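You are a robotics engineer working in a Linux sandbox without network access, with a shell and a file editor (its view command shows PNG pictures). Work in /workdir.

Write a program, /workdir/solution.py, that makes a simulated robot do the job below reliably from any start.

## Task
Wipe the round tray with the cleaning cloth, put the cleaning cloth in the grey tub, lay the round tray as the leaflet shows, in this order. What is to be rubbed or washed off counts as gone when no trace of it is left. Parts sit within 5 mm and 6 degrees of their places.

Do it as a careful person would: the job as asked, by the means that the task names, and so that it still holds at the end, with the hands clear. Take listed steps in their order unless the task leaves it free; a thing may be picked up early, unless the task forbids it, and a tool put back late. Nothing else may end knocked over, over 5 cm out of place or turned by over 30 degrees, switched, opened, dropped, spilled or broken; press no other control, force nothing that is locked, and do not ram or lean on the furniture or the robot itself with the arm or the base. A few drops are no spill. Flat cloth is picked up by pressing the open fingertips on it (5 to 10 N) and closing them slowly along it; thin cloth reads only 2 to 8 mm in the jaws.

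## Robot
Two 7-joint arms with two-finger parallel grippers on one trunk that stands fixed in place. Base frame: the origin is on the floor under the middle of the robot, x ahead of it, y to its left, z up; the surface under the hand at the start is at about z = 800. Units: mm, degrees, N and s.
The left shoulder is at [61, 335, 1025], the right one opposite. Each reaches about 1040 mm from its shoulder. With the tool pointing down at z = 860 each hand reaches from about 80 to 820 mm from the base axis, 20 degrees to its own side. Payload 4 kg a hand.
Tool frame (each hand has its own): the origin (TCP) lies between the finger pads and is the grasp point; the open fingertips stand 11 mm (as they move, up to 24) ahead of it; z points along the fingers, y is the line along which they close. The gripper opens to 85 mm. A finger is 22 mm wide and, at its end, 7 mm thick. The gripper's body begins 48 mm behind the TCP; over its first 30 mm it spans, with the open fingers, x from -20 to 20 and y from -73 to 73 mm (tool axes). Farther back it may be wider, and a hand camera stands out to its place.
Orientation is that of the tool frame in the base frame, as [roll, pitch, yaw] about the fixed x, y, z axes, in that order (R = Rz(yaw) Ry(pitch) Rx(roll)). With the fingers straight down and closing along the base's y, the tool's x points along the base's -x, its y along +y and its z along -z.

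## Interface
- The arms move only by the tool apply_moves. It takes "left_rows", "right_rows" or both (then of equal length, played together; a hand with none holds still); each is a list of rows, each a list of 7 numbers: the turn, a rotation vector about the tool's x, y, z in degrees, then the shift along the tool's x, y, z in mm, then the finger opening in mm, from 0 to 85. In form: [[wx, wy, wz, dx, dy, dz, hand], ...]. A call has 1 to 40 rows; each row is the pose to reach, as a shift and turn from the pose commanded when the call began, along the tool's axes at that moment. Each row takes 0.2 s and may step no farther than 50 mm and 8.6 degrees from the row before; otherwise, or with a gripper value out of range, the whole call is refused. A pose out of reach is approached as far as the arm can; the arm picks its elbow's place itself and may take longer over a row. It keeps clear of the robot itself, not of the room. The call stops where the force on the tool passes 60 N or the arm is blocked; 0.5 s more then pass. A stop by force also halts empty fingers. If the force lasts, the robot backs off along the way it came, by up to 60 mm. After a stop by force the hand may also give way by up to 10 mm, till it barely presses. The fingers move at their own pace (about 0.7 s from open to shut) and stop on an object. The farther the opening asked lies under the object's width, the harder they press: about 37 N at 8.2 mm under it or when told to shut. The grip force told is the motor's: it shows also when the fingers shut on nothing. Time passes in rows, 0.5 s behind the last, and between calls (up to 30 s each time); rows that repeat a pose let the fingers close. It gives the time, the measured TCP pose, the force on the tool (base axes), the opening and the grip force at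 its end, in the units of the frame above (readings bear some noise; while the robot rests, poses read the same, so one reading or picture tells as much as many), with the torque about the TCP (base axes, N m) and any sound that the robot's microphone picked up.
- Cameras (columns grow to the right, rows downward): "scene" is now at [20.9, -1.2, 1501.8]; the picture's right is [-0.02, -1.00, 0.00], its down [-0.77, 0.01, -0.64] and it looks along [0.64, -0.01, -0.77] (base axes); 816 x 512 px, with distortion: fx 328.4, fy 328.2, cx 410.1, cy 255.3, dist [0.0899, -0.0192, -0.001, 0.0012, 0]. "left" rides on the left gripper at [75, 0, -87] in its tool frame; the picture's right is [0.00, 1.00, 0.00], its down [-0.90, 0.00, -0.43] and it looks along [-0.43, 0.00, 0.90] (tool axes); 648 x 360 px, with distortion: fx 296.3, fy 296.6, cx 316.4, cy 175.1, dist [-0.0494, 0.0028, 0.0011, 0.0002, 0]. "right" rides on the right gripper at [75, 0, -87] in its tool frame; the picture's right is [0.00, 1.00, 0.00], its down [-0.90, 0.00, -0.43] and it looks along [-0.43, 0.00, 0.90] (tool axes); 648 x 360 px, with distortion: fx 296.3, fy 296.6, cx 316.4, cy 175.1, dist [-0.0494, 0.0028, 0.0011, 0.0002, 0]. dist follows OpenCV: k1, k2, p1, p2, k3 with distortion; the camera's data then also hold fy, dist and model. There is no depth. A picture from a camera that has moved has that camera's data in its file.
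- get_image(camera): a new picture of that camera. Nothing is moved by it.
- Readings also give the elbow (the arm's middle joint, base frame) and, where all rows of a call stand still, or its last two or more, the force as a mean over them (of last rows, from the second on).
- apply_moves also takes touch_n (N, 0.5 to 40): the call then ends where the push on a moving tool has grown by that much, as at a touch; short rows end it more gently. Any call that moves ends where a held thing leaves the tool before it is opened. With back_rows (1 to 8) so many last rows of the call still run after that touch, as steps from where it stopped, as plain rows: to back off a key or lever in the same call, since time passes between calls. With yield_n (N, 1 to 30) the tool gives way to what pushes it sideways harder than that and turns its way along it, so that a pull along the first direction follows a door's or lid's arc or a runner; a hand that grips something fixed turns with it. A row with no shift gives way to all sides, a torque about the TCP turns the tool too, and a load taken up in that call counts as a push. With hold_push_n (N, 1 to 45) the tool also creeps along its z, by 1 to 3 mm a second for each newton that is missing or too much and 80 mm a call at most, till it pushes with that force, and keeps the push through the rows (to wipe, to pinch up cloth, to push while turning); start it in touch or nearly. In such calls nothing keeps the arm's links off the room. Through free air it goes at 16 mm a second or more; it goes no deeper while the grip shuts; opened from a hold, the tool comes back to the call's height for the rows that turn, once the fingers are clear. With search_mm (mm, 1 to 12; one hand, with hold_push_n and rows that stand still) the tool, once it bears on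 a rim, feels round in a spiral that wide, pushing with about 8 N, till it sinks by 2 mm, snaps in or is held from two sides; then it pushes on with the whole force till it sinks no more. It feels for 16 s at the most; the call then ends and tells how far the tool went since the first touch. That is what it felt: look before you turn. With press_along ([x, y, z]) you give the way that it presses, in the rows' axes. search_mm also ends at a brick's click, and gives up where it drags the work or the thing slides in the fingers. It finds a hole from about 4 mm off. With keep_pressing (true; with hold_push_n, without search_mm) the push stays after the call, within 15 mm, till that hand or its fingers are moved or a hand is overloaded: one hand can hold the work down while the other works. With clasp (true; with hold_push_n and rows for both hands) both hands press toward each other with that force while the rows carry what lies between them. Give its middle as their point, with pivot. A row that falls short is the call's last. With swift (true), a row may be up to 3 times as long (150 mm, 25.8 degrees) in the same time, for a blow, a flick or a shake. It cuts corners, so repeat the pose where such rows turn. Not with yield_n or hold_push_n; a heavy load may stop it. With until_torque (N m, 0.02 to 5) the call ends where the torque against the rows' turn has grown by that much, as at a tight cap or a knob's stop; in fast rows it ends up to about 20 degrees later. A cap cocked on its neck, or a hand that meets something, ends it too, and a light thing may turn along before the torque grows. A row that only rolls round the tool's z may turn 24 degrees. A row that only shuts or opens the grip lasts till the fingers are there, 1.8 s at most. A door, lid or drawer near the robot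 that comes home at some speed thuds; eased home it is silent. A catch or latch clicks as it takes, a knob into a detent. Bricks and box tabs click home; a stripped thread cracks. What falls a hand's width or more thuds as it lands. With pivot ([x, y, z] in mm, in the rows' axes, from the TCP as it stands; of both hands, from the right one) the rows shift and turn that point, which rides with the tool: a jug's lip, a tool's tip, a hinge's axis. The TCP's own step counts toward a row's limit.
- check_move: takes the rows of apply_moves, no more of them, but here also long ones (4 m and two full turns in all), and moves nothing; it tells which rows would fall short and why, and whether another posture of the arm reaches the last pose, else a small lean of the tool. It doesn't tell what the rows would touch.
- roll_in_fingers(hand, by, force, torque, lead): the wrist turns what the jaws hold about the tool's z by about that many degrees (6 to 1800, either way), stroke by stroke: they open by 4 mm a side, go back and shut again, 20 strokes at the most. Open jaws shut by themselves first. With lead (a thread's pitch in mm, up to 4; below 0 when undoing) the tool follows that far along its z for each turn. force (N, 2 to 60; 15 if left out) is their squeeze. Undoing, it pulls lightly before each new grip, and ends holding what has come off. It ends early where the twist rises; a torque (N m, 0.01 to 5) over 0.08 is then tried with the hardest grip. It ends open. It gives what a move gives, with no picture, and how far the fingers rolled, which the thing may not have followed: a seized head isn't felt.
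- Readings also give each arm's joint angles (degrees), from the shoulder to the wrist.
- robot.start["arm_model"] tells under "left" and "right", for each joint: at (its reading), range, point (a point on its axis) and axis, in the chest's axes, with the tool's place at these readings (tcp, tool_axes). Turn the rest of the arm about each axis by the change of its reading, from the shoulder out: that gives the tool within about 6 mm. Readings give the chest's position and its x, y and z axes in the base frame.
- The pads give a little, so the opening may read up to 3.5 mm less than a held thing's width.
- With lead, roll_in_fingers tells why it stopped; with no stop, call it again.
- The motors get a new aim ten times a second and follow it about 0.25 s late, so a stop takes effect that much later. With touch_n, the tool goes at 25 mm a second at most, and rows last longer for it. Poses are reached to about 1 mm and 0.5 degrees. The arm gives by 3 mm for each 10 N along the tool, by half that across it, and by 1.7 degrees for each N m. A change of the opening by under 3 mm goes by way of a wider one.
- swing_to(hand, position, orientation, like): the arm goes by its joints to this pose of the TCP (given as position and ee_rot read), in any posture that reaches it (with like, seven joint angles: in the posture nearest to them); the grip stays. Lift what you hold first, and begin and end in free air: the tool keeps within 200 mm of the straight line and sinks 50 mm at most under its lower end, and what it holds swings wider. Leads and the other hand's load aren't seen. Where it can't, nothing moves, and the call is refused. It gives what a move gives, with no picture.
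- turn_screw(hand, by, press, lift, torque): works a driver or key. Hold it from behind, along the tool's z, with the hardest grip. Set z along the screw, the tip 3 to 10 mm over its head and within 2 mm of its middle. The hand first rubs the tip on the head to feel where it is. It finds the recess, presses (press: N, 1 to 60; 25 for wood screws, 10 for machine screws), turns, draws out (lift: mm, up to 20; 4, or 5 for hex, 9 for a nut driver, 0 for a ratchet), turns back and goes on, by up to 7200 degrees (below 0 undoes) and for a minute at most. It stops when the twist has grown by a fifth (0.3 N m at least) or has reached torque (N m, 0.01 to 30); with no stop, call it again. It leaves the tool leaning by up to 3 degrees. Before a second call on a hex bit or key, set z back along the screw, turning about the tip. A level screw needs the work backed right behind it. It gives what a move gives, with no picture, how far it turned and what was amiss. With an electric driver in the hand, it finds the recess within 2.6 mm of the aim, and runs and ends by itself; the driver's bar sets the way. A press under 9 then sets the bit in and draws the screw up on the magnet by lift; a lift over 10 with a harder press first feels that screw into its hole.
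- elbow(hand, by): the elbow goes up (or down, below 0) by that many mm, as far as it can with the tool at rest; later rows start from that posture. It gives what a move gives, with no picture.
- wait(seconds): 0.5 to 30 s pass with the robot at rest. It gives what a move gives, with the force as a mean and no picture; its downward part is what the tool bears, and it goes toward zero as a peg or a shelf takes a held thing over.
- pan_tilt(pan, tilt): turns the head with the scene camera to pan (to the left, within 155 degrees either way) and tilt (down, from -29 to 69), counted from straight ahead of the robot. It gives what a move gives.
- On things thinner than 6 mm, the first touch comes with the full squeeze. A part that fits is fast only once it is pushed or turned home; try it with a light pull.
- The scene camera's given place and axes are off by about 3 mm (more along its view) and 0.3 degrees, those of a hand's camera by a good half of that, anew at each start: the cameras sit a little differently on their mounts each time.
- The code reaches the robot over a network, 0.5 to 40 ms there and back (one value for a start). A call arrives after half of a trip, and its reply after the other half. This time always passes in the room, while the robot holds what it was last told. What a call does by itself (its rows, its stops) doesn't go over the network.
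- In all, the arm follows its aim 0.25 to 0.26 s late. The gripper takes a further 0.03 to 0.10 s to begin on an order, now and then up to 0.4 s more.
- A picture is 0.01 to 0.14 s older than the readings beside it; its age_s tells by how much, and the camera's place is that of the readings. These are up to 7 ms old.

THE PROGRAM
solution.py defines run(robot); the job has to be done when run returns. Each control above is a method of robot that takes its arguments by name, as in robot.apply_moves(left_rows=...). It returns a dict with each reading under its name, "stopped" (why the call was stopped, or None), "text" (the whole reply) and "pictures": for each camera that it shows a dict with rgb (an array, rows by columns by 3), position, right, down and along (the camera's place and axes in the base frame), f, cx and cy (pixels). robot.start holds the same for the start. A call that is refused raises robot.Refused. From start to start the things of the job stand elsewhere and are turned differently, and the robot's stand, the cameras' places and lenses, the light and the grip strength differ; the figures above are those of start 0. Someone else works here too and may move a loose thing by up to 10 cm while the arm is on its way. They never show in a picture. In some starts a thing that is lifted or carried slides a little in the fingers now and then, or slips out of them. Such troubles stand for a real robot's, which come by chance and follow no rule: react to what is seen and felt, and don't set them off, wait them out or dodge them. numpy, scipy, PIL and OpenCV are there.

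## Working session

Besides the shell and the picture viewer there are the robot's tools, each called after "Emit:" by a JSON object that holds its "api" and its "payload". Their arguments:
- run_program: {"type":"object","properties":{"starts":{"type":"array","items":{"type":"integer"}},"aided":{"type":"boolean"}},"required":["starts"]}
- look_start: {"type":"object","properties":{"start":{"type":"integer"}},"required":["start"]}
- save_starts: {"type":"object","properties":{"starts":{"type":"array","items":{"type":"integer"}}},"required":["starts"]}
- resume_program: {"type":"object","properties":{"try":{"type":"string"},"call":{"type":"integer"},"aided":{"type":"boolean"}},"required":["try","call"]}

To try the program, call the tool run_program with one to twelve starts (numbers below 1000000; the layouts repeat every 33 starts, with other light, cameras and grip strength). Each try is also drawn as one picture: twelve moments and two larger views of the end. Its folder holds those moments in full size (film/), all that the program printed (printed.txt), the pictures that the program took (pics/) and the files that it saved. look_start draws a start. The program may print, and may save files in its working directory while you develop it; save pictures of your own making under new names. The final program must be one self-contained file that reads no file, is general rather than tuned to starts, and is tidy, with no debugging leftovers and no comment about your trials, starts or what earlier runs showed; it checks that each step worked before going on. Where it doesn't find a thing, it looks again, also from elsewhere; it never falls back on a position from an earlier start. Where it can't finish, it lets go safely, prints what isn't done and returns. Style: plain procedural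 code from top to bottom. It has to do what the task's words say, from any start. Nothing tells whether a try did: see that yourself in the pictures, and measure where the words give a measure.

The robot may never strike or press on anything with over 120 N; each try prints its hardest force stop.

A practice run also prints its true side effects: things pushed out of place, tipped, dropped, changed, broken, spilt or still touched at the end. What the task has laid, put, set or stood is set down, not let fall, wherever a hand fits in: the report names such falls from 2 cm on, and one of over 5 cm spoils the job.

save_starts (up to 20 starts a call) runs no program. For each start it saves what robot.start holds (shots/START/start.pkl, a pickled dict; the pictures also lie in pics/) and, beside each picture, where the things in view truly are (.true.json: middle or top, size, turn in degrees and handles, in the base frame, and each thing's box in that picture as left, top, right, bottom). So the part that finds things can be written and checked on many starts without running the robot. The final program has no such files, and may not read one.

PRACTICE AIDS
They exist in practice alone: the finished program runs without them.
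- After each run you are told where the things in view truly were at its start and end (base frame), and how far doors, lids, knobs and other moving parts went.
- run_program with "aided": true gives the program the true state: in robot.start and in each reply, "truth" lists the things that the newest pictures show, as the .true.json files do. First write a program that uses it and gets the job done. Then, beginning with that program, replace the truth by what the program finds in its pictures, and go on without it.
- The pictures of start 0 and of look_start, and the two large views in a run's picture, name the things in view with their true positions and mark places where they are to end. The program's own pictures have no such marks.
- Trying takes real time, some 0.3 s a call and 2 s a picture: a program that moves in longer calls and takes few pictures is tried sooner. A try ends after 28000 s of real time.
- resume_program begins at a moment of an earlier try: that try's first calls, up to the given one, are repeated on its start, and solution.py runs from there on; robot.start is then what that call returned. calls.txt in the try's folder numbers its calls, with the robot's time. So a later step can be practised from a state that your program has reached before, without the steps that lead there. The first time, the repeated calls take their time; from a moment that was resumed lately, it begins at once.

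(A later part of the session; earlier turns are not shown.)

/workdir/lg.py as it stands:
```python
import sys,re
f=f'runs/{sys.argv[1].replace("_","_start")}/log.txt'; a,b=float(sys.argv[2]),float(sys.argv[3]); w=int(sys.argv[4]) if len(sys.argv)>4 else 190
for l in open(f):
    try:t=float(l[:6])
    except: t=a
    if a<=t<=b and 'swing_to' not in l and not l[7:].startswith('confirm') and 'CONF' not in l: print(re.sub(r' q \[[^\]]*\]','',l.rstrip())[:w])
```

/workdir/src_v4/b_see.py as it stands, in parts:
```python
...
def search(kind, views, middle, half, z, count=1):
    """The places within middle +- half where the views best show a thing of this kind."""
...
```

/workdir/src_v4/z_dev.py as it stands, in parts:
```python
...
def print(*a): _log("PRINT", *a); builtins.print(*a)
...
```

```bash
cd /workdir && python lg.py 018_304 388 420; echo; python lg.py 018_305 455 512; grep -h SEAT runs/018*/log.txt | awk '{$1="";$2="";print}' | sort | tr '\n' ';' | sed 's/True//g;s/  */ /g'
```

```text
 [ 632.4 -122.7    0. ]
 [ 632.4 -120.7    0. ]
 ...
 [ 754.4 -146.7    0. ]
 [ 754.4 -144.7    0. ]
 [ 754.4 -142.7    0. ]] => [[ 681.1 -145.5  819.     0.    10. ] 85]
 388.3   #206 r n4 [514.6 164.8 940.3] w 76.4 f [ 0.3 -0.6 -0.2]
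 389.1   #207 r n1 touch_n=4 [511.3 166.6 934.5] w 76.4 f [-0.1 -0.9 -0.4]
 389.1   #208 pic right
 389.1 all_there . => True
 390.7   #209 r n1 touch_n=4 [509.6 167.8 917.5] w 76.4 f [-0.2  0.7  0.4]
 392.6   #210 r n1 touch_n=4 [511.5 167.8 883.5] w 76.4 f [0.2 0.  0.4]
 394.1   #211 r n3 [511.4 167.9 883.6] w 57.4 f [0.3 0.9 0.7]
 394.1 pick_up <plan right <beaker [510.5 167.6 800. ] y0.0 s0.34>->[744.7 -97.7 810. ] w57.6 take[511.4 167.9 883.6  47.9  15.3] put[744.8 -97.6 893.6  48.   15. ] c19.4 wide75.6> => True
 395.0   #212 r n2 [512.2 168.2 895.7] w 57.4 f [0.5 0.5 0.6]
 397.6   #213 r n21 [596.7  40.8 940.6] w 45.3 f [ 0.9 -1.  -0.5] stopped in row 10 (right hand): the held thing left the tool
 397.6 set_down <plan right <beaker [510.5 167.6 800. ] y0.0 s0.34>->[744.7 -97.7 810. ] w57.6 take[511.4 167.9 883.6  47.9  15.3] put[744.8 -97.6 893.6  48.   15. ] c19.4 wide75.6> => False
 397.6 put_back right => None
 399.1   #214 r n3 [595.8  42.7 940.3] w 76.5 f [-0.5  0.3 -0.2]
 400.4   #215 r n3 [595.4  44.  980.7] w 76.5 f [ 0.2 -0.4 -0.2]
 401.7   #216 r n3 [547.    5.4 981.9] w 85.1 f [-0.3  0.4 -0.3]
 401.7   #217 pic right
 406.8   #218 r n4 [500.5  69.2 940.1] w 85.1 f [-0.1 -0.1  0.3]
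 406.8   #219 pic right
 407.9   #220 r n3 [506.2  -4.  938.4] w 85.1 f [0.8 0.1 0.1]
 407.9   #221 pic right
 409.3   #222 r n4 [429.2  82.1 939.7] w 85.1 f [ 0.3  0.  -1.4]
 409.3   #223 pic right
 409.3   LEAN <beaker [546.9 115.7 800. ] y0.0 s0.91> beaker err [1.9 0.7 0. ] tilt 0 True
 409.3 measure_freely right <beaker [546.9 115.7 800. ] y0.0 s0.91> . => True
 409.3 look_closely <beaker [546.9 115.7 800. ] y0.0 s0.91> => True
 409.3   TRUTH beaker[545.0, 115.0, 844.0]t0 beaker[743.0, -190.0, 854.0]t0
 409.3 find_again right <beaker [546.9 115.7 800. ] y0.0 s0.91> [596.7  40.8 800. ] => True
 418.8   #224 r n9 [ 636.3 -159.6 1029.6] w 85.1 f [-0.6  0.1  0. ]
 418.8   #225 pic right
 418.8 follow <tray [ 693.3 -144.4  800. ] y-0.0 s0.80 lean[-0. -0.]> . => <tray [ 692.2 -144.3  800. ] y-0.0 s0.99 lean[-0.  0.]>
 418.8 inspect_tray . => True
 418.8 transfer <plan right <beaker [546.9 115.7 800. ] y0.0 s0.91>->[744.7 -97.7 810. ] w57.6 take[509.2 167.8 883.6  48.   15. ] put[744.8 -97.6 893.6  48.   15. ] c19.4 wide75.6> => True
 418.8 plan_next [<beaker [744.7 -97.7 810. ] y-90.0> <soap [ 642.6 -104.2  810. ] y-90.0>] [<soap [420.2 163.6 804. ] y-90.9 s0.83> <beaker [546.9 115.7 800. ] y0.0 s0.91>] => <plan right <

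 [ 632.  -125.1    0. ]
 [ 632.  -123.1    0. ]
 ...
 [ 754.  -145.1    0. ]
 [ 754.  -143.1    0. ]
 [ 754.  -141.1    0. ]] => [[ 680.2 -146.2  819.     0.    10. ] 85]
 459.5   #238 r n4 [392.6 335.7 937.6] w 76.3 f [-0.2  0.6 -0.4]
 460.2   #239 r n1 touch_n=4 [394.2 335.2 936. ] w 76.3 f [-0.2  0.2 -0.7]
 460.2   #240 pic right
 460.2 all_there . => True
 461.9   #241 r n1 touch_n=4 [394.7 334.4 916.9] w 76.3 f [ 0.1 -0.2 -0.6]
 462.6   #242 r n1 touch_n=6 [393.6 335.4 919.5] w 76.3 f [-0.3  0.6 -0.2]
 463.4   #243 r n1 touch_n=6 [393.1 334.4 918.8] w 76.3 f [-0.3 -0.5  0.1]
 465.3   #244 r n1 touch_n=4 [393.2 335.  883.2] w 76.3 f [-0.1  0.3  0.8]
 466.8   #245 r n3 [393.3 334.9 883.3] w 57.4 f [ 0.1 -0.1  0.3]
 466.8 pick_up <plan right <beaker [393.7 334.9 800. ] y0.0 s0.59>->[742.5 -99.6 810. ] w57.6 take[393.3 334.9 883.3  59.8  22.2] put[742.5 -99.7 894.1  60.   22. ] c25.7 wide75.6> => True
 467.7   #246 r n2 [394.1 334.  894.1] w 57.4 f [ 0.4  0.  -1.6]
 472.9   #247 r n16 [570.9  69.9 917.4] w 56.5 f [-0.1  0.  -1.1]
 476.4   #248 r n15 [743.6 -98.  929.9] w 56.2 f [ 0.2 -0.3 -0.5]
 476.4   #249 pic right
 476.4   EXP <beaker [744.  -98.  846.6] y0.5> beaker err [-0.  -0.  -4.4] tilt 2 FIT beaker err [-1.7 -2.8 -4.4] tilt 2 SLID [-1.7 -2.8  0. ] 0.0
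 476.4 held_part <plan right <beaker [393.7 334.9 800. ] y0.0 s0.59>->[742.5 -99.6 810. ] w57.6 take[393.3 334.9 883.3  59.8  22.2] put[742.5 -99.7 894.1  60.   22. ] c25.7 wide75.6> 0.00 =>
 477.3   #250 r n1 touch_n=6 [743.7 -96.8 929.8] w 56.2 f [ 0.4  0.  -1.3]
 481.1   #251 r n16 touch_n=3 [743.9 -97.  889.7] w 56.2 f [ 0.4 -1.1  0. ] stopped in row 16 (right hand): TOUCH
 482.0   #252 r n2 [743.3 -97.1 907.5] w 56.2 f [-0.3  0.2 -2.1]
 482.0   #253 pic right
 482.0   EXP <beaker [743.7 -97.1 824.2] y0.6> beaker err [-0.3 -0.1 -4.8] tilt 2 FIT beaker err [-2.  -3.  -4.8] tilt 2 SLID [-1.7 -2.9  0. ] 0.0
 482.0 held_part <plan right <beaker [393.7 334.9 800. ] y0.0 s0.59>->[742.5 -99.6 810. ] w57.6 take[393.3 334.9 883.3  59.8  22.2] put[742.5 -99.7 894.1  60.   22. ] c25.7 wide75.6> 0.00 =>
 484.3   #254 r n8 touch_n=3 [744.4 -96.7 889.9] w 56.2 f [-0.2  0.7  0.9] stopped in row 8 (right hand): TOUCH
 485.2   #255 r n2 [743.3 -96.6 906.9] w 56.2 f [-0.1 -0.3 -2. ]
 485.2   #256 pic right
 485.2   EXP <beaker [743.7 -96.6 823.6] y0.5> beaker err [-0.3 -0.6 -4.4] tilt 2 FIT beaker err [-2.1 -3.1 -4.4] tilt 2 SLID [-1.8 -2.4 -0. ] 0.0
 485.2 held_part <plan right <beaker [393.7 334.9 800. ] y0.0 s0.59>->[742.5 -99.6 810. ] w57.6 take[393.3 334.9 883.3  59.8  22.2] put[742.5 -99.7 894.1  60.   22. ] c25.7 wide75.6> 0.00 =>
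 487.8   #257 r n8 touch_n=3 [745.  -97.1 889.7] w 56.2 f [-0.4  0.6 -0.4] stopped in row 8 (right hand): TOUCH
 488.7   #258 r n2 [743.9 -97.3 908.5] w 56.2 f [-0.5  0.2 -0.8]
 488.7   #259 pic right
 488.7   EXP <beaker [744.3 -97.3 825.2] y0.5> beaker err [ 0.3 -0.3 -3.8] tilt 2 FIT beaker err [-1.7 -2.9 -3.8] tilt 2 SLID [-2.  -2.5 -0. ] 0.0
 488.7 held_part <plan right <beaker [393.7 334.9 800. ] y0.0 s0.59>->[742.5 -99.6 810. ] w57.6 take[393.3 334.9 883.3  59.8  22.2] put[742.5 -99.7 894.1  60.   22. ] c25.7 wide75.6> 0.00 =>
 491.1   #260 r n9 touch_n=3 [745.3 -97.3 890. ] w 56.2 f [0.2 0.7 0.5] stopped in row 9 (right hand): TOUCH
 492.0   #261 r n2 [743.6 -96.4 905.8] w 56.2 f [-0.3 -0.3 -0.7]
 492.0   SEAT beaker [-0.4  0.7 12.5] False
 492.0 set_down <plan right <beaker [393.7 334.9 800. ] y0.0 s0.59>->[742.5 -99.6 810. ] w57.6 take[393.3 334.9 883.3  59.8  22.2] put[742.5 -99.7 894.1  60.   22. ] c25.7 wide75.6> => False
 497.1   #262 r n16 [559.5  93.9 919.6] w 56.2 f [ 0.9  0.4 -1.3]
 500.8   #263 r n16 [394.  336.4 927.8] w 56.2 f [-1.   0.5 -0.4]
 505.2   #264 r n19 touch_n=3 [394.4 336.6 877.9] w 56.2 f [ 0.4  1.  -0.3] stopped in row 19 (right hand): TOUCH
 505.2 put_back right => None
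 506.7   #265 r n3 [394.4 336.6 877.8] w 75.8 f [ 0.2 -0.5 -0.2]
 507.9   #266 r n3 [394.3 335.7 917.6] w 75.8 f [-0.5  0.5  0.1]
 508.7   #267 r n1 [394.3 336.3 940.5] w 75.8 f [-0.7  0.4  0.2]
 509.8   #268 r n3 [366.5 281.6 982.2] w 85.2 f [-0.7  0.3  0.1]
 509.8   #269 pic right
 beaker [ 0. 0.1 -0.1] ; beaker [ 0.2 -0.3 0. ] ; beaker [ 0.3 -0.5 -0.1] ; beaker [ 0.5 -0.2 -0.2] ; beaker [ 0.6 -1.1 0. ] ; beaker [ 0.6 0.4 -0.6] ; beaker [ 0.8 -0.2 -0. ] ; beaker [ 0.9 -0.3 0.5] ; beaker [ 0.9 -0.9 0.1] ; beaker [ 1. -0.4 0.2] ; beaker [ 1.1 0.1 -0.1] ; beaker [-0.1 -0.1 -0.2] ; beaker [-0.2 0.7 0.4] ; beaker [-0.3 0.2 0.1] ; beaker [-0.3 0.3 -0.2] ; beaker [-0.3 0.8 -0.1] ; beaker [-0.4 0.7 12.5] False; beaker [-0.8 -0.6 0.2] ; beaker [-0.8 0.3 0.2] ; beaker [-1. -0.2 -0.2] ; beaker [0.4 0.5 0.3] ; beaker [0.8 0.4 0. ] ; beaker [0.9 0.2 0.1] ; beaker [1.1 0.9 0. ] ; beaker [1.4 0.8 0.2] ; coaster [ 0. 1.2 -0.2] ; coaster [ 0.1 -0.6 -0.1] ; coaster [ 0.2 -0.4 0.3] ; coaster [ 0.2 0.9 -0.4] ; coaster [ 0.3 -0.3 -0.1] ; coaster [ 0.3 0.8 -0. ] ; coaster [ 0.3 0.9 -0.2] ; coaster [ 0.4 -0.2 -0. ] ; coaster [ 0.4 0.8 -0.4] ; coaster [ 0.5 -0.3 1.8] ; coaster [ 0.9 0.5 -0.1] ; coaster [ 1. -0.9 0.8] ; coaster [ 1.1 0.8 -0.1] ; coaster [ 1.3 -0.9 0. ] ; coaster [-0.2 -0.5 -0. ] ; coaster [-0.3 -0.3 0. ] ; coaster [-0.3 0.2 1.4] ; coaster [-0.4 -0.7 -0.1] ; coaster [-0.7 0.3 0.2] ; coaster [-0.7 0.9 0.1] ; coaster [-1.3 0.3 0.2] ; coaster [0. 1.4 0.1] ; coaster [0.3 0.6 0.3] ; coaster [0.3 0.6 1.6] ; dish [ 0.7 -0.1 0.1] ; dish [ 0.9 0.1 -0.2] ; dish [-0. -0.1 0. ] ; dish [-0.2 0.2 0.2] ; dish [-0.2 0.7 -0.1] ; dish [-0.4 0.4 -0. ] ; dish [-0.7 0.6 0.6] ; dish [-0.8 0.7 0.3] ; dish [-1.7 -0.3 0.2] ; dish [0.1 0.1 0. ] ; dish [0.1 0.4 0.4] ; dish [0.6 0.8 0. ] ; dish [0.7 1.1 4.7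] ; dish [1. 0.4 0. ] ; jar [ 0.1 -0.6 0.3] ; jar [ 0.4 -0.1 0.2] ; jar [ 0.5 1. -0. ] ; jar [ 0.6 -0.3 0.3] ; jar [-0.2 -0.1 0.2] ; jar [-0.2 -0.9 0.2] ; jar [-0.3 -0.4 0. ] ; jar [-0.3 0.2 0.4] ; jar [-0.5 0. -0. ] ; jar [-1. -0.6 0.3] ; jar [0. 0.5 0.3] ; jar [0.5 0.7 0.1] ; jar [0.6 0.7 0.3] ; lid [ 0.3 -0.3 0.3] ; lid [ 0.3 -0.5 0.2] ; lid [ 0.8 -0.4 0.3] ; lid [ 0.9 -0.2 0.4] ; lid [-0.2 0.4 0.2] ; lid [-0.3 0.9 0.8] ; lid [-0.4 0.4 0.7] ; lid [-0.5 0.3 0.1] ; lid [-0.6 -0.1 0.1] ; lid [-0.7 -0.6 0.1] ; lid [-0.8 -0.2 0.4] ; lid [0.1 0.1 1.4] ; soap [ 0.2 0.7 21.1] False; soap [ 0.4 -0.3 -0.1] ; soap [ 0.5 0. -0.1] ; soap [ 1.3 -0.9 0. ] ; soap [-0. -0.3 0.3] ; soap [-0. -0.6 -0.1] ; soap [-0.1 -0.9 0.2] ; soap [-0.4 1.1 0.2] ; soap [-1.2 -0.6 -0.2] ; soap [-1.4 0.7 0.2] ; soap [-1.8 -0.1 -0.1] ; soap [0.4 0.1 0. ] ; soap [0.6 0.5 0. ] ; soap [0.8 0.1 0. ] ;
```

```bash
cd /workdir && sed -i 's/except: t=a/except: t=-1/' lg.py && python lg.py 018_311 370 446 210 | grep -v ' pic '
```

```text
 371.2   #181 l n1 touch_n=4 [451.  467.3 843.3] w 74.3 f [ 0.1 -0.5  0.5]
 372.5   #182 l n1 touch_n=4 [451.7 467.  824.7] w 74.3 f [ 0.7 -0.8  0.1]
 374.0   #183 l n3 [451.7 467.  824.6] w 56.0 f [-0.1 -0.2  0.1]
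 374.0 pick_up <plan left <dish [454.2 463.6 800. ] y-52.3 s0.80>->[344.4  87.8 804. ] w56 take[451.7 467.  824.6 -52.3  15. ] put[341.4  90.9 828.  -45.   15. ] c7.7 wide74> => True
 374.9   #184 l n2 [452.4 466.9 836.6] w 56.0 f [ 0.6 -0.1  0.2]
 377.7   #185 l n24 [424.4 298.  865.2] w 44.4 f [ 1.1 -1.  -0.3] stopped in row 11 (left hand): the held thing left the tool
 377.7 set_down <plan left <dish [454.2 463.6 800. ] y-52.3 s0.80>->[344.4  87.8 804. ] w56 take[451.7 467.  824.6 -52.3  15. ] put[341.4  90.9 828.  -45.   15. ] c7.7 wide74> => False
 377.7 put_back left => None
 379.3   #186 l n3 [425.4 299.1 865.2] w 74.2 f [ 0.1  0.4 -0.5]
 380.4   #187 l n3 [425.8 299.5 905.5] w 74.2 f [-0.3 -0.4 -0.2]
 381.1   #188 l n1 [426.4 298.6 940.4] w 74.2 f [-0.4  0.1 -0.1]
 383.0   #189 l n7 [365.1 304.4 990.3] w 85.3 f [0.2 0.  0.1]
 389.1   #191 l n4 [388.4 374.1 957.8] w 85.3 f [0.4 0.2 0. ]
 390.2   #193 l n3 [349.5 311.9 958.1] w 85.3 f [0.  0.2 0.3]
 391.6   #195 l n4 [336.5 424.5 957.3] w 85.3 f [ 0.3 -0.7 -0.3]
 391.6   LEAN <dish [431.8 378.6 809.7] y-49.8 s0.88 lean[-12.4  -0.1] UPSET> dish err [ 0.8  1.  -0.1] tilt 13 dyaw 179.2 True
 391.6 measure_freely left <dish [431.8 378.6 809.7] y-49.8 s0.88 lean[-12.4  -0.1] UPSET> . => True
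 391.6 look_closely <dish [431.8 378.6 809.7] y-49.8 s0.88 lean[-12.4  -0.1] UPSET> => True
 391.6   TRUTH dish[431.0, 379.0, 816.0]t13
 391.6 find_again left <dish [431.8 378.6 809.7] y-49.8 s0.88 lean[-12.4  -0.1] UPSET> [424.4 298.  800. ] => True
 399.9   #197 l n3 [ 333.5  489.  1040.7] w 85.3 f [ 0.2 -0.2  1. ]
 405.8   #199 r n10 [ 635.1 -113.9 1027.2] w 85.3 f [ 0.2 -0.6 -0.3]
 405.8 follow <tray [691.7 -93.4 800. ] y-0.0 s0.94 lean[-0.  0.]> . => <tray [691.7 -93.6 800. ] y0.0 s0.98 lean[0. 0.]>
 405.8 inspect_tray . => True
 405.8 transfer <plan left <dish [431.8 378.6 809.7] y-49.8 s0.88 lean[-12.4  -0.1] UPSET>->[344.4  87.8 804. ] w56 take[449.  466.5 824.  -52.4  15. ] put[341.4  90.9 828.  -45.   15. ] c7.7 wide74> => True
 405.8 plan_next [<dish [641.7 -53.4 805. ] y-90.0>] [<lid [514.3 240.8 800. ] y0.0 s0.78> <soap [362.6 273.  804. ] y-74.6 s0.81> <beaker [430.3  40.7 804. ] y0.0 s0.64>] => <plan left <dish [431.8 378.6 809.7
 408.1   #201 r n3 [ 586.4 -222.7 1040.1] w 85.3 f [ 0.4 -0.4 -0.2]
 412.7   #203 l n9 [385.9 372.6 957.5] w 85.3 f [0.2 0.4 0.6]
 413.9   #205 l n3 [350.1 313.1 958.1] w 85.3 f [-0.9  0.4 -0.1]
 415.4   #207 l n4 [337.8 424.4 958. ] w 85.3 f [ 0.2 -0.1  0.4]
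 415.4   LEAN <dish [431.9 378.5 809.5] y-49.8 s0.88 lean[-12.2   0.1] UPSET> dish err [ 0.9  0.9 -0.3] tilt 13 dyaw 179.2 True
 415.4 measure_freely left <dish [431.9 378.5 809.5] y-49.8 s0.88 lean[-12.2   0.1] UPSET> . => True
 415.4 look_closely <dish [431.9 378.5 809.5] y-49.8 s0.88 lean[-12.2   0.1] UPSET> => True
 415.4 all_there . => True
 424.6   #209 l n5 [409.5 410.9 939.7] w 22.4 f [-0.3  0.1 -0.6]
 427.5   #210 l n2 touch_n=4 [409.6 412.  879.8] w 22.4 f [-0.4  0.1  0.8]
 427.5 all_there . => True
 429.2   #212 l n1 touch_n=4 [409.6 410.5 862.2] w 22.4 f [-0.4 -0.3 -0.4]
 430.6   #213 l n1 touch_n=4 [410.1 410.9 837.9] w 22.4 f [-0.3  0.1 -0.2]
 431.9   #214 l n3 [410.1 411.  839.4] w 0.0 f [0.3 0.3 1.5]
 431.9 pick_up <plan left <dish [431.9 378.5 809.5] y-49.8 s0.88 lean[-12.2   0.1] UPSET>->[345.3  88.3 804. ] w4 take[409.6 411.4 839.   40.2  -8. ] put[345.3 126.3 833.9   0.    0. ] c23.5 wide22> => False
 431.9 put_back left => None
 433.9   #215 l n3 [410.1 412.3 839.4] w 21.9 f [0.  0.3 2.5]
 435.0   #216 l n3 [409.3 410.9 878.6] w 21.9 f [ 0.7  0.7 -0.1]
 435.9   #217 l n2 [408.9 410.2 941. ] w 21.9 f [0.1 0.5 0.7]
 437.4   #218 l n5 [ 366.9  402.4 1002.3] w 85.3 f [ 0.1  0.6 -1. ]
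 442.9   #220 l n3 [414.1 399.9 983. ] w 85.3 f [-0.1  0.2  0.1]
 444.0   #222 l n3 [378.6 338.8 981.8] w 85.3 f [0.4 0.3 0. ]
 445.4   #224 l n4 [360.9 448.5 983.3] w 85.3 f [ 0.6 -0.2  0.9]
 445.4   LEAN <dish [471.3 411.7 846.6] y-42.2 s0.94 lean[49.6 61.7] UPSET> dish err [38.1 35.8 29.8] tilt 14 dyaw -174.2 False
 445.4 measure_freely left <dish [471.3 411.7 846.6] y-42.2 s0.94 lean[49.6 61.7] UPSET> . => False
 445.4 look_closely <dish [471.3 411.7 846.6] y-42.2 s0.94 lean[49.6 61.7] UPSET> => False
 445.4   TRUTH dish[438.0, 372.0, 818.0]t14
 445.4 find_again left <dish [471.3 411.7 846.6] y-42.2 s0.94 lean[49.6 61.7] UPSET> [410.1 411.  800. ] => False
```

```bash
cd /workdir && python lg.py 018_311 615 790 200 | grep -v ' pic '
```

```text
 618.0   #291 l n7 [393.2 370.7 947.4] w 85.3 f [-0.5  0.4 -0.6]
 619.5   #293 l n3 [353.8 307.9 948.6] w 85.3 f [ 0.1  0.3 -0.5]
 620.9   #295 l n4 [343.3 419.3 946.7] w 85.3 f [0.5 0.6 0.1]
 620.9   LEAN <dish [438.2 371.  810.6] y-49.5 s0.87 lean[-13.9   0.1] UPSET> dish err [ 0.2  0.6 -1.3] tilt 14 dyaw 178.5 True
 620.9 measure_freely left <dish [438.2 371.  810.6] y-49.5 s0.87 lean[-13.9   0.1] UPSET> . => True
 620.9 look_closely <dish [438.2 371.  810.6] y-49.5 s0.87 lean[-13.9   0.1] UPSET> => True
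 620.9 all_there . => True
 630.5   #297 l n10 [455.9 392.9 941.3] w 21.8 f [0.1 0.2 0.2]
 633.5   #298 l n2 touch_n=4 [455.5 392.6 879.2] w 21.8 f [0.5 0.  0.6]
 633.5 all_there . => True
 635.0   #300 l n1 touch_n=4 [455.8 393.  862.5] w 21.8 f [-0.1 -0.8 -0.3]
 636.4   #301 l n1 touch_n=4 [454.8 393.1 840.1] w 21.8 f [ 0.4 -0.2 -0.1]
 638.0   #302 l n3 [454.8 393.2 840.2] w 3.9 f [ 0.3  0.5 -0.2]
 638.0 pick_up <plan left <dish [438.2 371.  810.6] y-49.5 s0.87 lean[-13.9   0.1] UPSET>->[344.3  88.6 804. ] w4 take[454.8 393.2 840.2 -49.5  10.5] put[326.  107.  833.9  45.    0. ] c8.8 wide22> =>
 638.9   #303 l n2 [455.  393.3 853. ] w 0.2 f [ 0.3 -0.7  0.5]
 638.9 set_down <plan left <dish [438.2 371.  810.6] y-49.5 s0.87 lean[-13.9   0.1] UPSET>->[344.3  88.6 804. ] w4 take[454.8 393.2 840.2 -49.5  10.5] put[326.  107.  833.9  45.    0. ] c8.8 wide22> =
 638.9 put_back left => None
 640.4   #304 l n3 [455.2 393.1 852.1] w 22.2 f [-0.8 -0.4  0.6]
 641.5   #305 l n3 [455.6 393.4 892.6] w 22.2 f [-0.1 -0.4  0.8]
 642.6   #306 l n2 [455.9 393.1 940.4] w 22.2 f [-0.1 -0.6 -0.3]
 644.9   #307 l n9 [396.4 385.3 990.8] w 84.9 f [-0.4 -0.1 -0.8]
 651.1   #309 l n3 [392.9 367.5 955.1] w 84.9 f [ 0.4 -0.1  0.7]
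 652.3   #311 l n3 [355.2 306.9 956.1] w 84.9 f [0.4 0.  0.5]
 653.7   #313 l n4 [345.3 419.2 955.1] w 84.9 f [ 0.   0.2 -0.6]
 653.7   LEAN <dish [438.6 371.1 811. ] y-50.3 s0.87 lean[-13.9  -0. ] UPSET> dish err [ 0.6  0.6 -0.9] tilt 14 dyaw 178.7 True
 653.7 measure_freely left <dish [438.6 371.1 811. ] y-50.3 s0.87 lean[-13.9  -0. ] UPSET> . => True
 653.7 look_closely <dish [438.6 371.1 811. ] y-50.3 s0.87 lean[-13.9  -0. ] UPSET> => True
 653.7   TRUTH dish[438.0, 372.0, 818.0]t14
 653.7 find_again left <dish [438.6 371.1 811. ] y-50.3 s0.87 lean[-13.9  -0. ] UPSET> [455.  393.3 800. ] => True
 660.9   #315 l n3 [ 340.5  484.5 1040.2] w 84.9 f [ 0.3  0.5 -0.4]
 666.9   #317 r n10 [ 635.3 -114.6 1029.7] w 85.3 f [ 1.7 -0.5  0.8]
 666.9 follow <tray [691.7 -93.4 800. ] y-0.0 s0.94 lean[-0.  0.]> . => <tray [692.2 -93.4 800. ] y-0.0 s0.98 lean[-0.  0.]>
 666.9 inspect_tray . => True
 666.9 transfer <plan left <dish [438.6 371.1 811. ] y-50.3 s0.87 lean[-13.9  -0. ] UPSET>->[344.3  88.6 804. ] w4 take[457.5 392.  829.9 -48.    0. ] put[326.  107.  833.9  45.    0. ] c7.7 wide15.0>
 666.9 plan_next [<dish [641.7 -53.4 805. ] y-90.0>] [<lid [514.7 241.1 800. ] y0.0 s0.84> <soap [364.  273.1 804. ] y-74.1 s0.80> <beaker [430.7  41.6 804. ] y0.0 s0.60>] => <plan left <dish [438.6 3
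 669.0   #319 r n3 [ 584.7 -221.3 1038.8] w 85.3 f [ 0.2  0.2 -0.7]
 673.5   #321 l n9 [394.5 365.  959.2] w 84.9 f [-0.8 -0.7  0.3]
 674.7   #323 l n3 [354.9 307.7 959. ] w 84.9 f [-0.1 -0.7  0. ]
 676.0   #325 l n4 [344.8 419.4 959.2] w 84.9 f [0.7 0.  0.2]
 676.0   LEAN <dish [438.6 371.2 810.4] y-50.3 s0.87 lean[-13.6   0.2] UPSET> dish err [ 0.6  0.7 -1.4] tilt 14 dyaw 178.7 True
 676.0 measure_freely left <dish [438.6 371.2 810.4] y-50.3 s0.87 lean[-13.6   0.2] UPSET> . => True
 676.0 look_closely <dish [438.6 371.2 810.4] y-50.3 s0.87 lean[-13.6   0.2] UPSET> => True
 676.0 all_there . => True
 685.3   #327 l n5 [417.4 405.  939.1] w 22.6 f [ 0.  -1.5 -0.1]
 688.2   #328 l n2 touch_n=4 [416.5 404.1 879.8] w 22.6 f [-0.6 -0.2 -0.1]
 688.2 all_there . => True
 689.8   #330 l n1 touch_n=4 [416.8 405.1 862.9] w 22.6 f [-0.6  0.3  0.2]
 691.2   #331 l n1 touch_n=4 [416.4 404.6 840.1] w 22.6 f [ 0.1  0.6 -0.6]
 692.6   #332 l n3 [416.6 404.6 840.3] w 0.2 f [-0.3 -0.1  1.5]
 692.6 pick_up <plan left <dish [438.6 371.2 810.4] y-50.3 s0.87 lean[-13.6   0.2] UPSET>->[345.8  87.8 804. ] w4 take[416.8 404.6 839.8  39.7  -8.9] put[345.8 125.8 833.9  -0.    0. ] c16.9 wide22> =
 692.6 put_back left => None
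 694.1   #333 l n3 [416.6 404.4 840.4] w 21.7 f [-0.1  0.7  2. ]
 695.2   #334 l n3 [416.5 405.  880.5] w 21.7 f [ 0.4  0.5 -0.5]
 696.1   #335 l n2 [417.  404.5 940.6] w 21.7 f [-1.  -0.3 -0.3]
 697.7   #336 l n5 [ 372.6  397.  1002.1] w 85.1 f [0.  0.3 0.3]
 703.2   #338 l n3 [399.6 359.2 959.5] w 85.1 f [ 0.5  0.7 -0.2]
 704.4   #340 l n3 [360.  301.5 960.3] w 85.1 f [ 0.4 -1.  -0.8]
 705.7   #342 l n4 [353.  412.7 959.9] w 85.1 f [-1.1 -0.2  0.1]
 705.7   LEAN <dish [445.2 363.2 812.3] y-50.1 s0.85 lean[-16.3   0.2] UPSET> dish err [ 0.2  1.  -0.6] tilt 17 dyaw 178.9 True
 705.7 measure_freely left <dish [445.2 363.2 812.3] y-50.1 s0.85 lean[-16.3   0.2] UPSET> . => True
 705.7 look_closely <dish [445.2 363.2 812.3] y-50.1 s0.85 lean[-16.3   0.2] UPSET> => True
 705.7   TRUTH dish[445.0, 364.0, 819.0]t17
 705.7 find_again left <dish [445.2 363.2 812.3] y-50.1 s0.85 lean[-16.3   0.2] UPSET> [416.6 404.6 800. ] => True
 713.3   #344 l n3 [ 345.1  480.4 1039.6] w 85.1 f [ 0.8  0.5 -0.9]
 719.2   #346 r n10 [ 636.  -116.2 1027.6] w 85.3 f [0.1 0.2 0.5]
 719.2 follow <tray [691.7 -93.4 800. ] y-0.0 s0.94 lean[-0.  0.]> . => <tray [692.2 -93.2 800. ] y0.0 s0.98 lean[-0. -0.]>
 719.2 inspect_tray . => True
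 719.2 transfer <plan left <dish [445.2 363.2 812.3] y-50.1 s0.85 lean[-16.3   0.2] UPSET>->[345.8  87.8 804. ] w4 take[416.8 404.5 840.3  39.7  -8.9] put[345.8 125.8 833.9  -0.    0. ] c16.6 wide22> 
 721.5   #348 r n3 [ 585.6 -221.5 1040.3] w 85.3 f [ 0.4  0.5 -0.3]
 724.7   #351 l n1 [ 327.2  610.4 1119.8] w 85.1 f [-0.7 -0.3 -0.6]
 727.4   #354 r n4 [ 426.  -296.1 1080.1] w 85.3 f [-0.2 -0.2 -0.1]
 734.1   #357 r n10 [ 635.5 -117.5 1027.2] w 85.3 f [-0.4  0.6  0.2]
 734.1   TRUTH dish[445.0, 364.0, 819.0]t17
 734.1 survey => None
 734.1   SURVEY <jar [ 641.5 -148.3  805. ] y-90.0 s0.84> <coaster [ 742.3 -137.7  805. ] y-90.0 s0.81> <coaster [741.  -45.7 805. ] y-90.0 s0.76> <dish [445.2 363.2 812.3] y-50.1 s0.85 lean[-16.3   0
 734.1 plan_next [<dish [641.7 -53.4 805. ] y-90.0>] [<dish [445.2 363.2 812.3] y-50.1 s0.85 lean[-16.3   0.2] UPSET> <lid [514.7 242.6 800. ] y0.0 s0.82> <soap [361.7 272.6 804. ] y-72.7 s0.82>] => <
 747.6   #359 r n3 [ 585.  -221.6 1040.3] w 85.3 f [-0.8 -0.2  0.3]
 751.9   #361 l n7 [399.3 360.9 959.2] w 85.1 f [-0.2  0.  -0.4]
 753.0   #363 l n3 [359.2 300.1 961.2] w 85.1 f [0.4 0.6 1.3]
 754.4   #365 l n4 [353.6 413.2 960.3] w 85.1 f [ 0.7  0.9 -0.3]
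 754.4   LEAN <dish [445.2 363.  812.6] y-50.0 s0.85 lean[-16.5  -0.1] UPSET> dish err [ 0.2  0.8 -0.3] tilt 17 dyaw 179.0 True
 754.4 measure_freely left <dish [445.2 363.  812.6] y-50.0 s0.85 lean[-16.5  -0.1] UPSET> . => True
 754.4 look_closely <dish [445.2 363.  812.6] y-50.0 s0.85 lean[-16.5  -0.1] UPSET> => True
 754.4 all_there . => True
 763.9   #367 l n10 [443.7 366.1 939.8] w 67.0 f [-1.   0.7 -0.2]
 766.9   #368 l n2 touch_n=4 [442.8 368.1 876.8] w 67.0 f [0.1 0.  0.1]
 766.9 all_there . => True
 768.3   #370 l n1 touch_n=4 [443.  368.  861.3] w 67.0 f [ 0.9 -0.2  0.1]
 770.1   #371 l n1 touch_n=4 [442.7 367.2 833.2] w 67.0 f [-0.2  0.1  0.4]
 771.4   #372 l n3 [442.8 367.4 833.6] w 57.8 f [-0.5  1.3  0.8]
 771.4 pick_up <plan left <dish [445.2 363.  812.6] y-50.0 s0.85 lean[-16.5  -0.1] UPSET>->[344.3  88.8 804. ] w56 take[442.8 367.4 833.6 -50.2  12.8] put[344.3  88.8 825.8 -90.    0. ] c3.1 wide67.0>
 772.3   #373 l n2 [443.5 367.1 845.7] w 57.8 f [-0.1 -0.4 -0.7]
 776.9   #374 l n20 [345.   88.6 846.9] w 57.8 f [ 0.7  0.4 -1.2]
 776.9   EXP <dish [344.   83.7 825.9] y-89.6> dish err [-1.  -4.3  0.3] tilt 10 dyaw 178.4 FIT dish err [-0.9  0.2 -0.3] tilt 10 dyaw 176.2 SLID [ 0.1  4.6 -0.6] -2.1
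 776.9 held_part <plan left <dish [445.2 363.  812.6] y-50.0 s0.85 lean[-16.5  -0.1] UPSET>->[344.3  88.8 804. ] w56 take[442.8 367.4 833.6 -50.2  12.8] put[344.3  88.8 825.8 -90.    0. ] c3.1 wide67.
 778.1   #376 l n1 touch_n=6 [345.   88.8 847.3] w 57.8 f [-1.1  0.1  0. ]
 780.2   #377 l n11 touch_n=3 [345.9  90.3 830.3] w 57.8 f [0.1 0.8 0.8] stopped in row 8 (left hand): TOUCH
 780.2   SEAT dish [0.7 1.1 4.7] True
 780.2 set_down <plan left <dish [345.   89.9 804. ] y-90.0 s0.85>->[344.3  88.8 804. ] w56 take[442.8 367.4 833.6 -50.2  12.8] put[344.3  88.8 825.8 -90.    0. ] c3.1 wide67.0> => True
 781.3   #378 l n3 [344.9  89.9 830.3] w 62.2 f [ 0.   0.2 -0.2]
 782.4   #379 l n3 [344.8  90.3 870.6] w 62.2 f [0.6 0.3 0.1]
 783.3   #380 l n2 [344.8  90.5 939.4] w 62.2 f [ 0.1 -0.1  0.4]
 785.5   #381 l n8 [311.3 118.4 952.5] w 85.3 f [-0.4 -0.4  0.5]
 785.5 look_closely <dish [346.1  90.3 804. ] y-87.2 s0.85> => True
 785.5 transfer <plan left <dish [346.1  90.3 804. ] y-87.2 s0.85>->[344.3  88.8 804. ] w56 take[443.3 367.7 833.5 -50.1  12.5] put[344.3  88.8 825.8 -90.    0. ] c3.3 wide67.0> => True
 785.5 plan_next [<dish [641.7 -53.4 805. ] y-90.0>] [<dish [346.1  90.3 804. ] y-87.2 s0.85> <lid [514.7 242.6 800. ] y0.0 s0.82> <soap [364.2 273.  804. ] y-74.0 s0.82>] => <plan right <dish [346.1 
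 787.5   #383 l n4 [ 316.9  276.1 1039.3] w 85.3 f [-0.1 -0.7 -0.8]
```

```bash
cd /workdir && python lg.py 018_311 995 1040 170 | grep -v ' pic '; grep -h "CONF tub" runs/018_start311/log.txt; python lg.py 018_311 120 146 150 | grep -v ' pic '
```

```text
 995.2   #504 r n2 touch_n=4 [362.3 270.9 874.2] w 58.3 f [ 0.1  0.  -0.4]
 995.2 all_there . => True
 996.7   #506 r n1 touch_n=4 [364.8 269.1 857.6] w 58.3 f [-0.5  0.3 -0.5]
 997.5   #507 r n1 touch_n=6 [363.2 270.8 858.5] w 58.3 f [-0.5  0.6 -0.3]
 998.8   #508 r n1 touch_n=4 [362.5 269.5 838.3] w 58.3 f [-0.4  0.2  0.2]
1000.3   #509 r n3 [362.7 269.8 839.3] w 40.0 f [-0.4  0.   0.8]
1000.3 pick_up <plan right <soap [362.6 272.5 804. ] y105.3 s0.82>->[641.6 -53.1 810. ] w40 take[362.7 269.8 839.3 105.4   8.1] put[641.6 -50.6 844.8 -90.    8. ] c8.2 wi
1001.2   #510 r n2 [362.6 269.5 851.6] w 40.0 f [ 0.4  0.  -1. ]
1006.1   #511 r n21 [427.9  32.  864.7] w 40.0 f [-0.6  0.5  0.4]
1010.6   #512 r n20 [641.9 -50.3 866.2] w 40.0 f [ 0.6 -0.5 -0.6]
1010.6   EXP <soap [641.3 -53.  830.9] y-90.0> soap err [-0.7 -1.   7.9] tilt 2 dyaw 0.0 FIT soap err [-1.  -1.8  7.9] tilt 2 dyaw -0.1 SLID [-0.3 -0.8  0. ] -0.1
1010.6 held_part <plan right <soap [362.6 272.5 804. ] y105.3 s0.82>->[641.6 -53.1 810. ] w40 take[362.7 269.8 839.3 105.4   8.1] put[641.6 -50.6 844.8 -90.    8. ] c8.2 
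1012.7   #514 r n10 touch_n=3 [642.5 -49.9 852.8] w 40.0 f [-0.3  0.7  0.1] stopped in row 7 (right hand): TOUCH
1013.6   #515 r n2 [642.7 -50.8 867.3] w 40.0 f [ 0.7  1.2 -0.6]
1013.6   EXP <soap [642.1 -53.5 832. ] y-90.0> soap err [-0.9 -0.5  8. ] tilt 0 dyaw 0.0 FIT soap err [-2.9 -4.9  8. ] tilt 0 dyaw -0.3 SLID [-2.  -4.4 -0. ] -0.4
1013.6 held_part <plan right <soap [362.6 272.5 804. ] y105.3 s0.82>->[641.6 -53.1 810. ] w40 take[362.7 269.8 839.3 105.4   8.1] put[641.6 -50.6 844.8 -90.    8. ] c8.2 
1014.6   #517 r n1 touch_n=6 [644.4 -45.7 867.8] w 40.0 f [-0.5  0.  -0.1]
1016.0   #518 r n11 touch_n=3 [643.8 -45.9 860.7] w 40.0 f [-0.2 -0.4  0.6] stopped in row 5 (right hand): TOUCH
1017.0   #519 r n2 [644.  -46.3 874.1] w 40.0 f [-0.4  0.2 -0.1]
1017.0   EXP <soap [643.4 -49.  838.8] y-89.5> soap err [-0.6  0.   7.8] tilt 0 dyaw -0.5 FIT soap err [-0.8 -1.   7.8] tilt 0 dyaw -0.0 SLID [-0.2 -1.  -0. ] 0.5
1017.0 held_part <plan right <soap [362.6 272.5 804. ] y105.3 s0.82>->[641.6 -53.1 810. ] w40 take[362.7 269.8 839.3 105.4   8.1] put[641.6 -50.6 844.8 -90.    8. ] c8.2 
1017.9   #521 r n1 touch_n=6 [642.5 -48.9 875.4] w 40.0 f [ 0.6 -0.1 -0.7]
1018.6   #522 r n1 touch_n=6 [642.3 -50.3 873.4] w 40.0 f [ 0.3 -0.6  0.1]
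1020.9   #523 r n13 touch_n=3 [642.4 -49.4 852.9] w 40.0 f [-0.6  0.2  1. ] stopped in row 9 (right hand): TOUCH
1021.8   #524 r n2 [642.1 -49.3 867.1] w 40.0 f [-0.3 -0.1 -0.2]
1021.8   EXP <soap [641.5 -52.  831.8] y-90.4> soap err [-0.5 -1.   7.8] tilt 0 dyaw -0.4 FIT soap err [-2.4 -4.7  7.8] tilt 0 dyaw -0.9 SLID [-1.8 -3.7 -0. ] -0.5
1021.8 held_part <plan right <soap [362.6 272.5 804. ] y105.3 s0.82>->[641.6 -53.1 810. ] w40 take[362.7 269.8 839.3 105.4   8.1] put[641.6 -50.6 844.8 -90.    8. ] c8.2 
1022.7   #526 r n1 touch_n=6 [644.6 -46.6 866.5] w 40.0 f [-1.  -0.6 -0.1]
1024.7   #527 r n11 touch_n=3 [644.2 -46.3 852.7] w 40.0 f [-0.1 -0.1  0.2] stopped in row 7 (right hand): TOUCH
1025.6   #528 r n2 [644.3 -46.  866.4] w 40.0 f [ 0.1 -0.1 -0.7]
1025.6   SEAT soap [ 0.2  0.7 21.1] False
1025.6 set_down <plan right <soap [362.6 272.5 804. ] y105.3 s0.82>->[641.6 -53.1 810. ] w40 take[362.7 269.8 839.3 105.4   8.1] put[641.6 -50.6 844.8 -90.    8. ] c8.2 w
1030.5   #529 r n21 [412.   57.9 855.5] w 40.0 f [-0.3 -1.  -0.5]
1035.0   #530 r n20 [362.2 269.7 865.3] w 40.0 f [ 0.7 -0.3  0.2]
1037.2   #531 r n13 touch_n=3 [362.6 270.3 846.7] w 40.0 f [ 0.  -0.2  0.5] stopped in row 9 (right hand): TOUCH
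1037.2 put_back right => None
1038.8   #532 r n3 [362.4 270.1 847. ] w 57.9 f [-0.2  0.1 -0.3]
1039.9   #533 r n3 [362.8 270.2 886.9] w 57.9 f [-0.3  0.3 -1.1]
 126.3   CONF tub err [-0.8  1.5  0.5] tilt 0 dyaw 0.1
 136.6   CONF tub err [-1.   1.3  0.5] tilt 0 dyaw 0.1
 122.8   #46 r n13 [569.7  10.5 924.1] w 13.7 f [ 0.7 -0.4  0.3]
 122.8 follow <tray [691.5 -94.8 800. ] y-0.0 s0.72 lean[0. 0.]> . => <tray [691.6 -93.4 800. ] y0.0 s0.80 lean[0. 0.]>
 122.8 count_specks . => 0
 126.3   #48 r n13 [ 367.4 -169.3  975.3] w 13.7 f [-1.3 -0.3 -0.1]
 126.3 follow <tub [ 367.6 -169.2  800. ] y-84.2 s0.59 lean[0. 0.]> . => <tub [ 369.2 -169.5  800. ] y-83.9 s0.58 lean[0. 0.]>
 128.6   #50 r n5 [ 368.1 -170.   886.6] w 13.7 f [ 0.   0.4 -0.2]
 131.5   #51 r n2 touch_n=3 [ 370.3 -169.   836.4] w 13.7 f [ 0.1 -1.   1.9] stopped in row 2 (right hand): TOUCH
 133.2   #52 r n3 [ 370.2 -169.8  835.5] w 60.3 f [ 0.6 -1.   0.4]
 134.4   #53 r n3 [ 370.5 -169.8  875. ] w 60.3 f [-0.1 -0.1  0.4]
 135.3   #54 r n2 [ 370.  -170.1  939.7] w 60.3 f [ 0.5 -0.4  0.4]
 136.6   #55 r n4 [ 329.9 -190.7  993.5] w 85.2 f [-0.3 -0.6  0.3]
 136.6 follow <tub [ 369.2 -169.5  800. ] y-83.9 s0.58 lean[0. 0.]> . => <tub [ 369.  -169.7  800. ] y-83.9 s0.64 lean[0. 0.]>
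 136.6 cloth_points 1427 [ 369.3 -177.7    0. ] tub -19.165670818583564
 140.1   #57 r n9 [ 636.6 -115.5 1026.5] w 85.2 f [ 0.4 -0.4  0. ]
 140.1 follow <tray [691.6 -93.4 800. ] y0.0 s0.80 lean[0. 0.]> . => <tray [692.2 -93.4 800. ] y-0.0 s0.98 lean[-0. -0.]>
 141.7   #59 r n4 [ 583.9 -161.6  941.7] w 85.2 f [0.5 0.  0. ]
 143.0   #61 r n4 [ 673.9 -113.4  939.4] w 85.2 f [ 0.2  0.9 -0.3]
 144.4   #63 r n4 [587.3 -76.1 939.9] w 85.2 f [ 0.3  0.4 -0.2]
 144.4   MEAS <tray [691.7 -93.4 800. ] y-0.0 s0.94 lean[-0.  0.]> tray err [-0.3  1.6 -0. ] tilt 0
 144.4 measure_tray => None
 144.4 plan_next [<jar [ 641.7 -148.4  805. ] y-90.0> <coaster [ 741.7 -139.4  805. ] y-90.0> <coaster [741.7 -47.4 805. ] y-90.0>] [<lid [515.6 241.9
```

```bash
cd /workdir && cat > grips.py <<'E'
import sys,re,glob,collections
C=collections.Counter();L=[]
for d in sys.argv[1:]:
  for f in sorted(glob.glob(f'runs/{d}*/log.txt')):
    lost=None
    for l in open(f):
        if 'left the tool' in l: lost=l
        m=re.search(r'set_down <plan (\w+) <(\w+) .*? w([\d.]+) take.* => (\w+)',l)
        if m:
            C[m[2],m[3],m[4], 'lost' if lost and m[4]=='False' else '']+=1
            if lost and m[4]=='False': L.append((f[5:17],m[2],m[3],re.sub(r' f \[.*\] stopped','',lost.strip())[:70]))
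        if 'pick_up' in l: lost=None
for k in sorted(C): print(k,C[k])
for l in L: print(*l)
E
python grips.py 011 012 013 014 015 018
```

```text
('beaker', '57.6', 'False', '') 1
('beaker', '57.6', 'False', 'lost') 1
('beaker', '57.6', 'True', '') 70
('coaster', '5.5', 'False', 'lost') 1
('coaster', '5.5', 'True', '') 1
('coaster', '62.6', 'False', '') 3
('coaster', '62.6', 'False', 'lost') 1
('coaster', '62.6', 'True', '') 71
('dish', '4', 'False', '') 1
('dish', '4', 'False', 'lost') 1
('dish', '4', 'True', '') 6
('dish', '56', 'False', 'lost') 2
('dish', '56', 'True', '') 37
('jar', '54', 'True', '') 38
('lid', '15', 'False', '') 6
('lid', '15', 'True', '') 27
('lid', '17.7', 'True', '') 12
('soap', '40', 'False', '') 1
('soap', '40', 'False', 'lost') 2
('soap', '40', 'True', '') 39
('soap', '60', 'True', '') 4
015_start100 soap 40 310.8   #166 r n22 [533.5  40.3 947.2] w 28.1 in row 15 (right hand): 
015_start105 coaster 62.6 172.9   #89 r n24 [398.9 -57.4 939.2] w 50.5 in row 7 (right hand): th
015_start115 dish 56 171.8   #89 r n13 [374.3 214.  938.2] w 43.8 in row 8 (right hand): th
015_start117 soap 40 766.4   #481 r n22 [476.4  93.3 948.6] w 28.6 in row 12 (right hand): 
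018_start304 beaker 57.6 397.6   #213 r n21 [596.7  40.8 940.6] w 45.3 in row 10 (right hand): 
018_start311 dish 56 377.7   #185 l n24 [424.4 298.  865.2] w 44.4 in row 11 (left hand): t
018_start311 dish 4 816.0   #398 r n13 [463.  -23.6 899. ] w 0.1 in row 3 (right hand): th
018_start329 coaster 5.5 241.7   #102 r n17 [398.1 140.6 871.9] w 0.0 in row 9 (right hand): th
```

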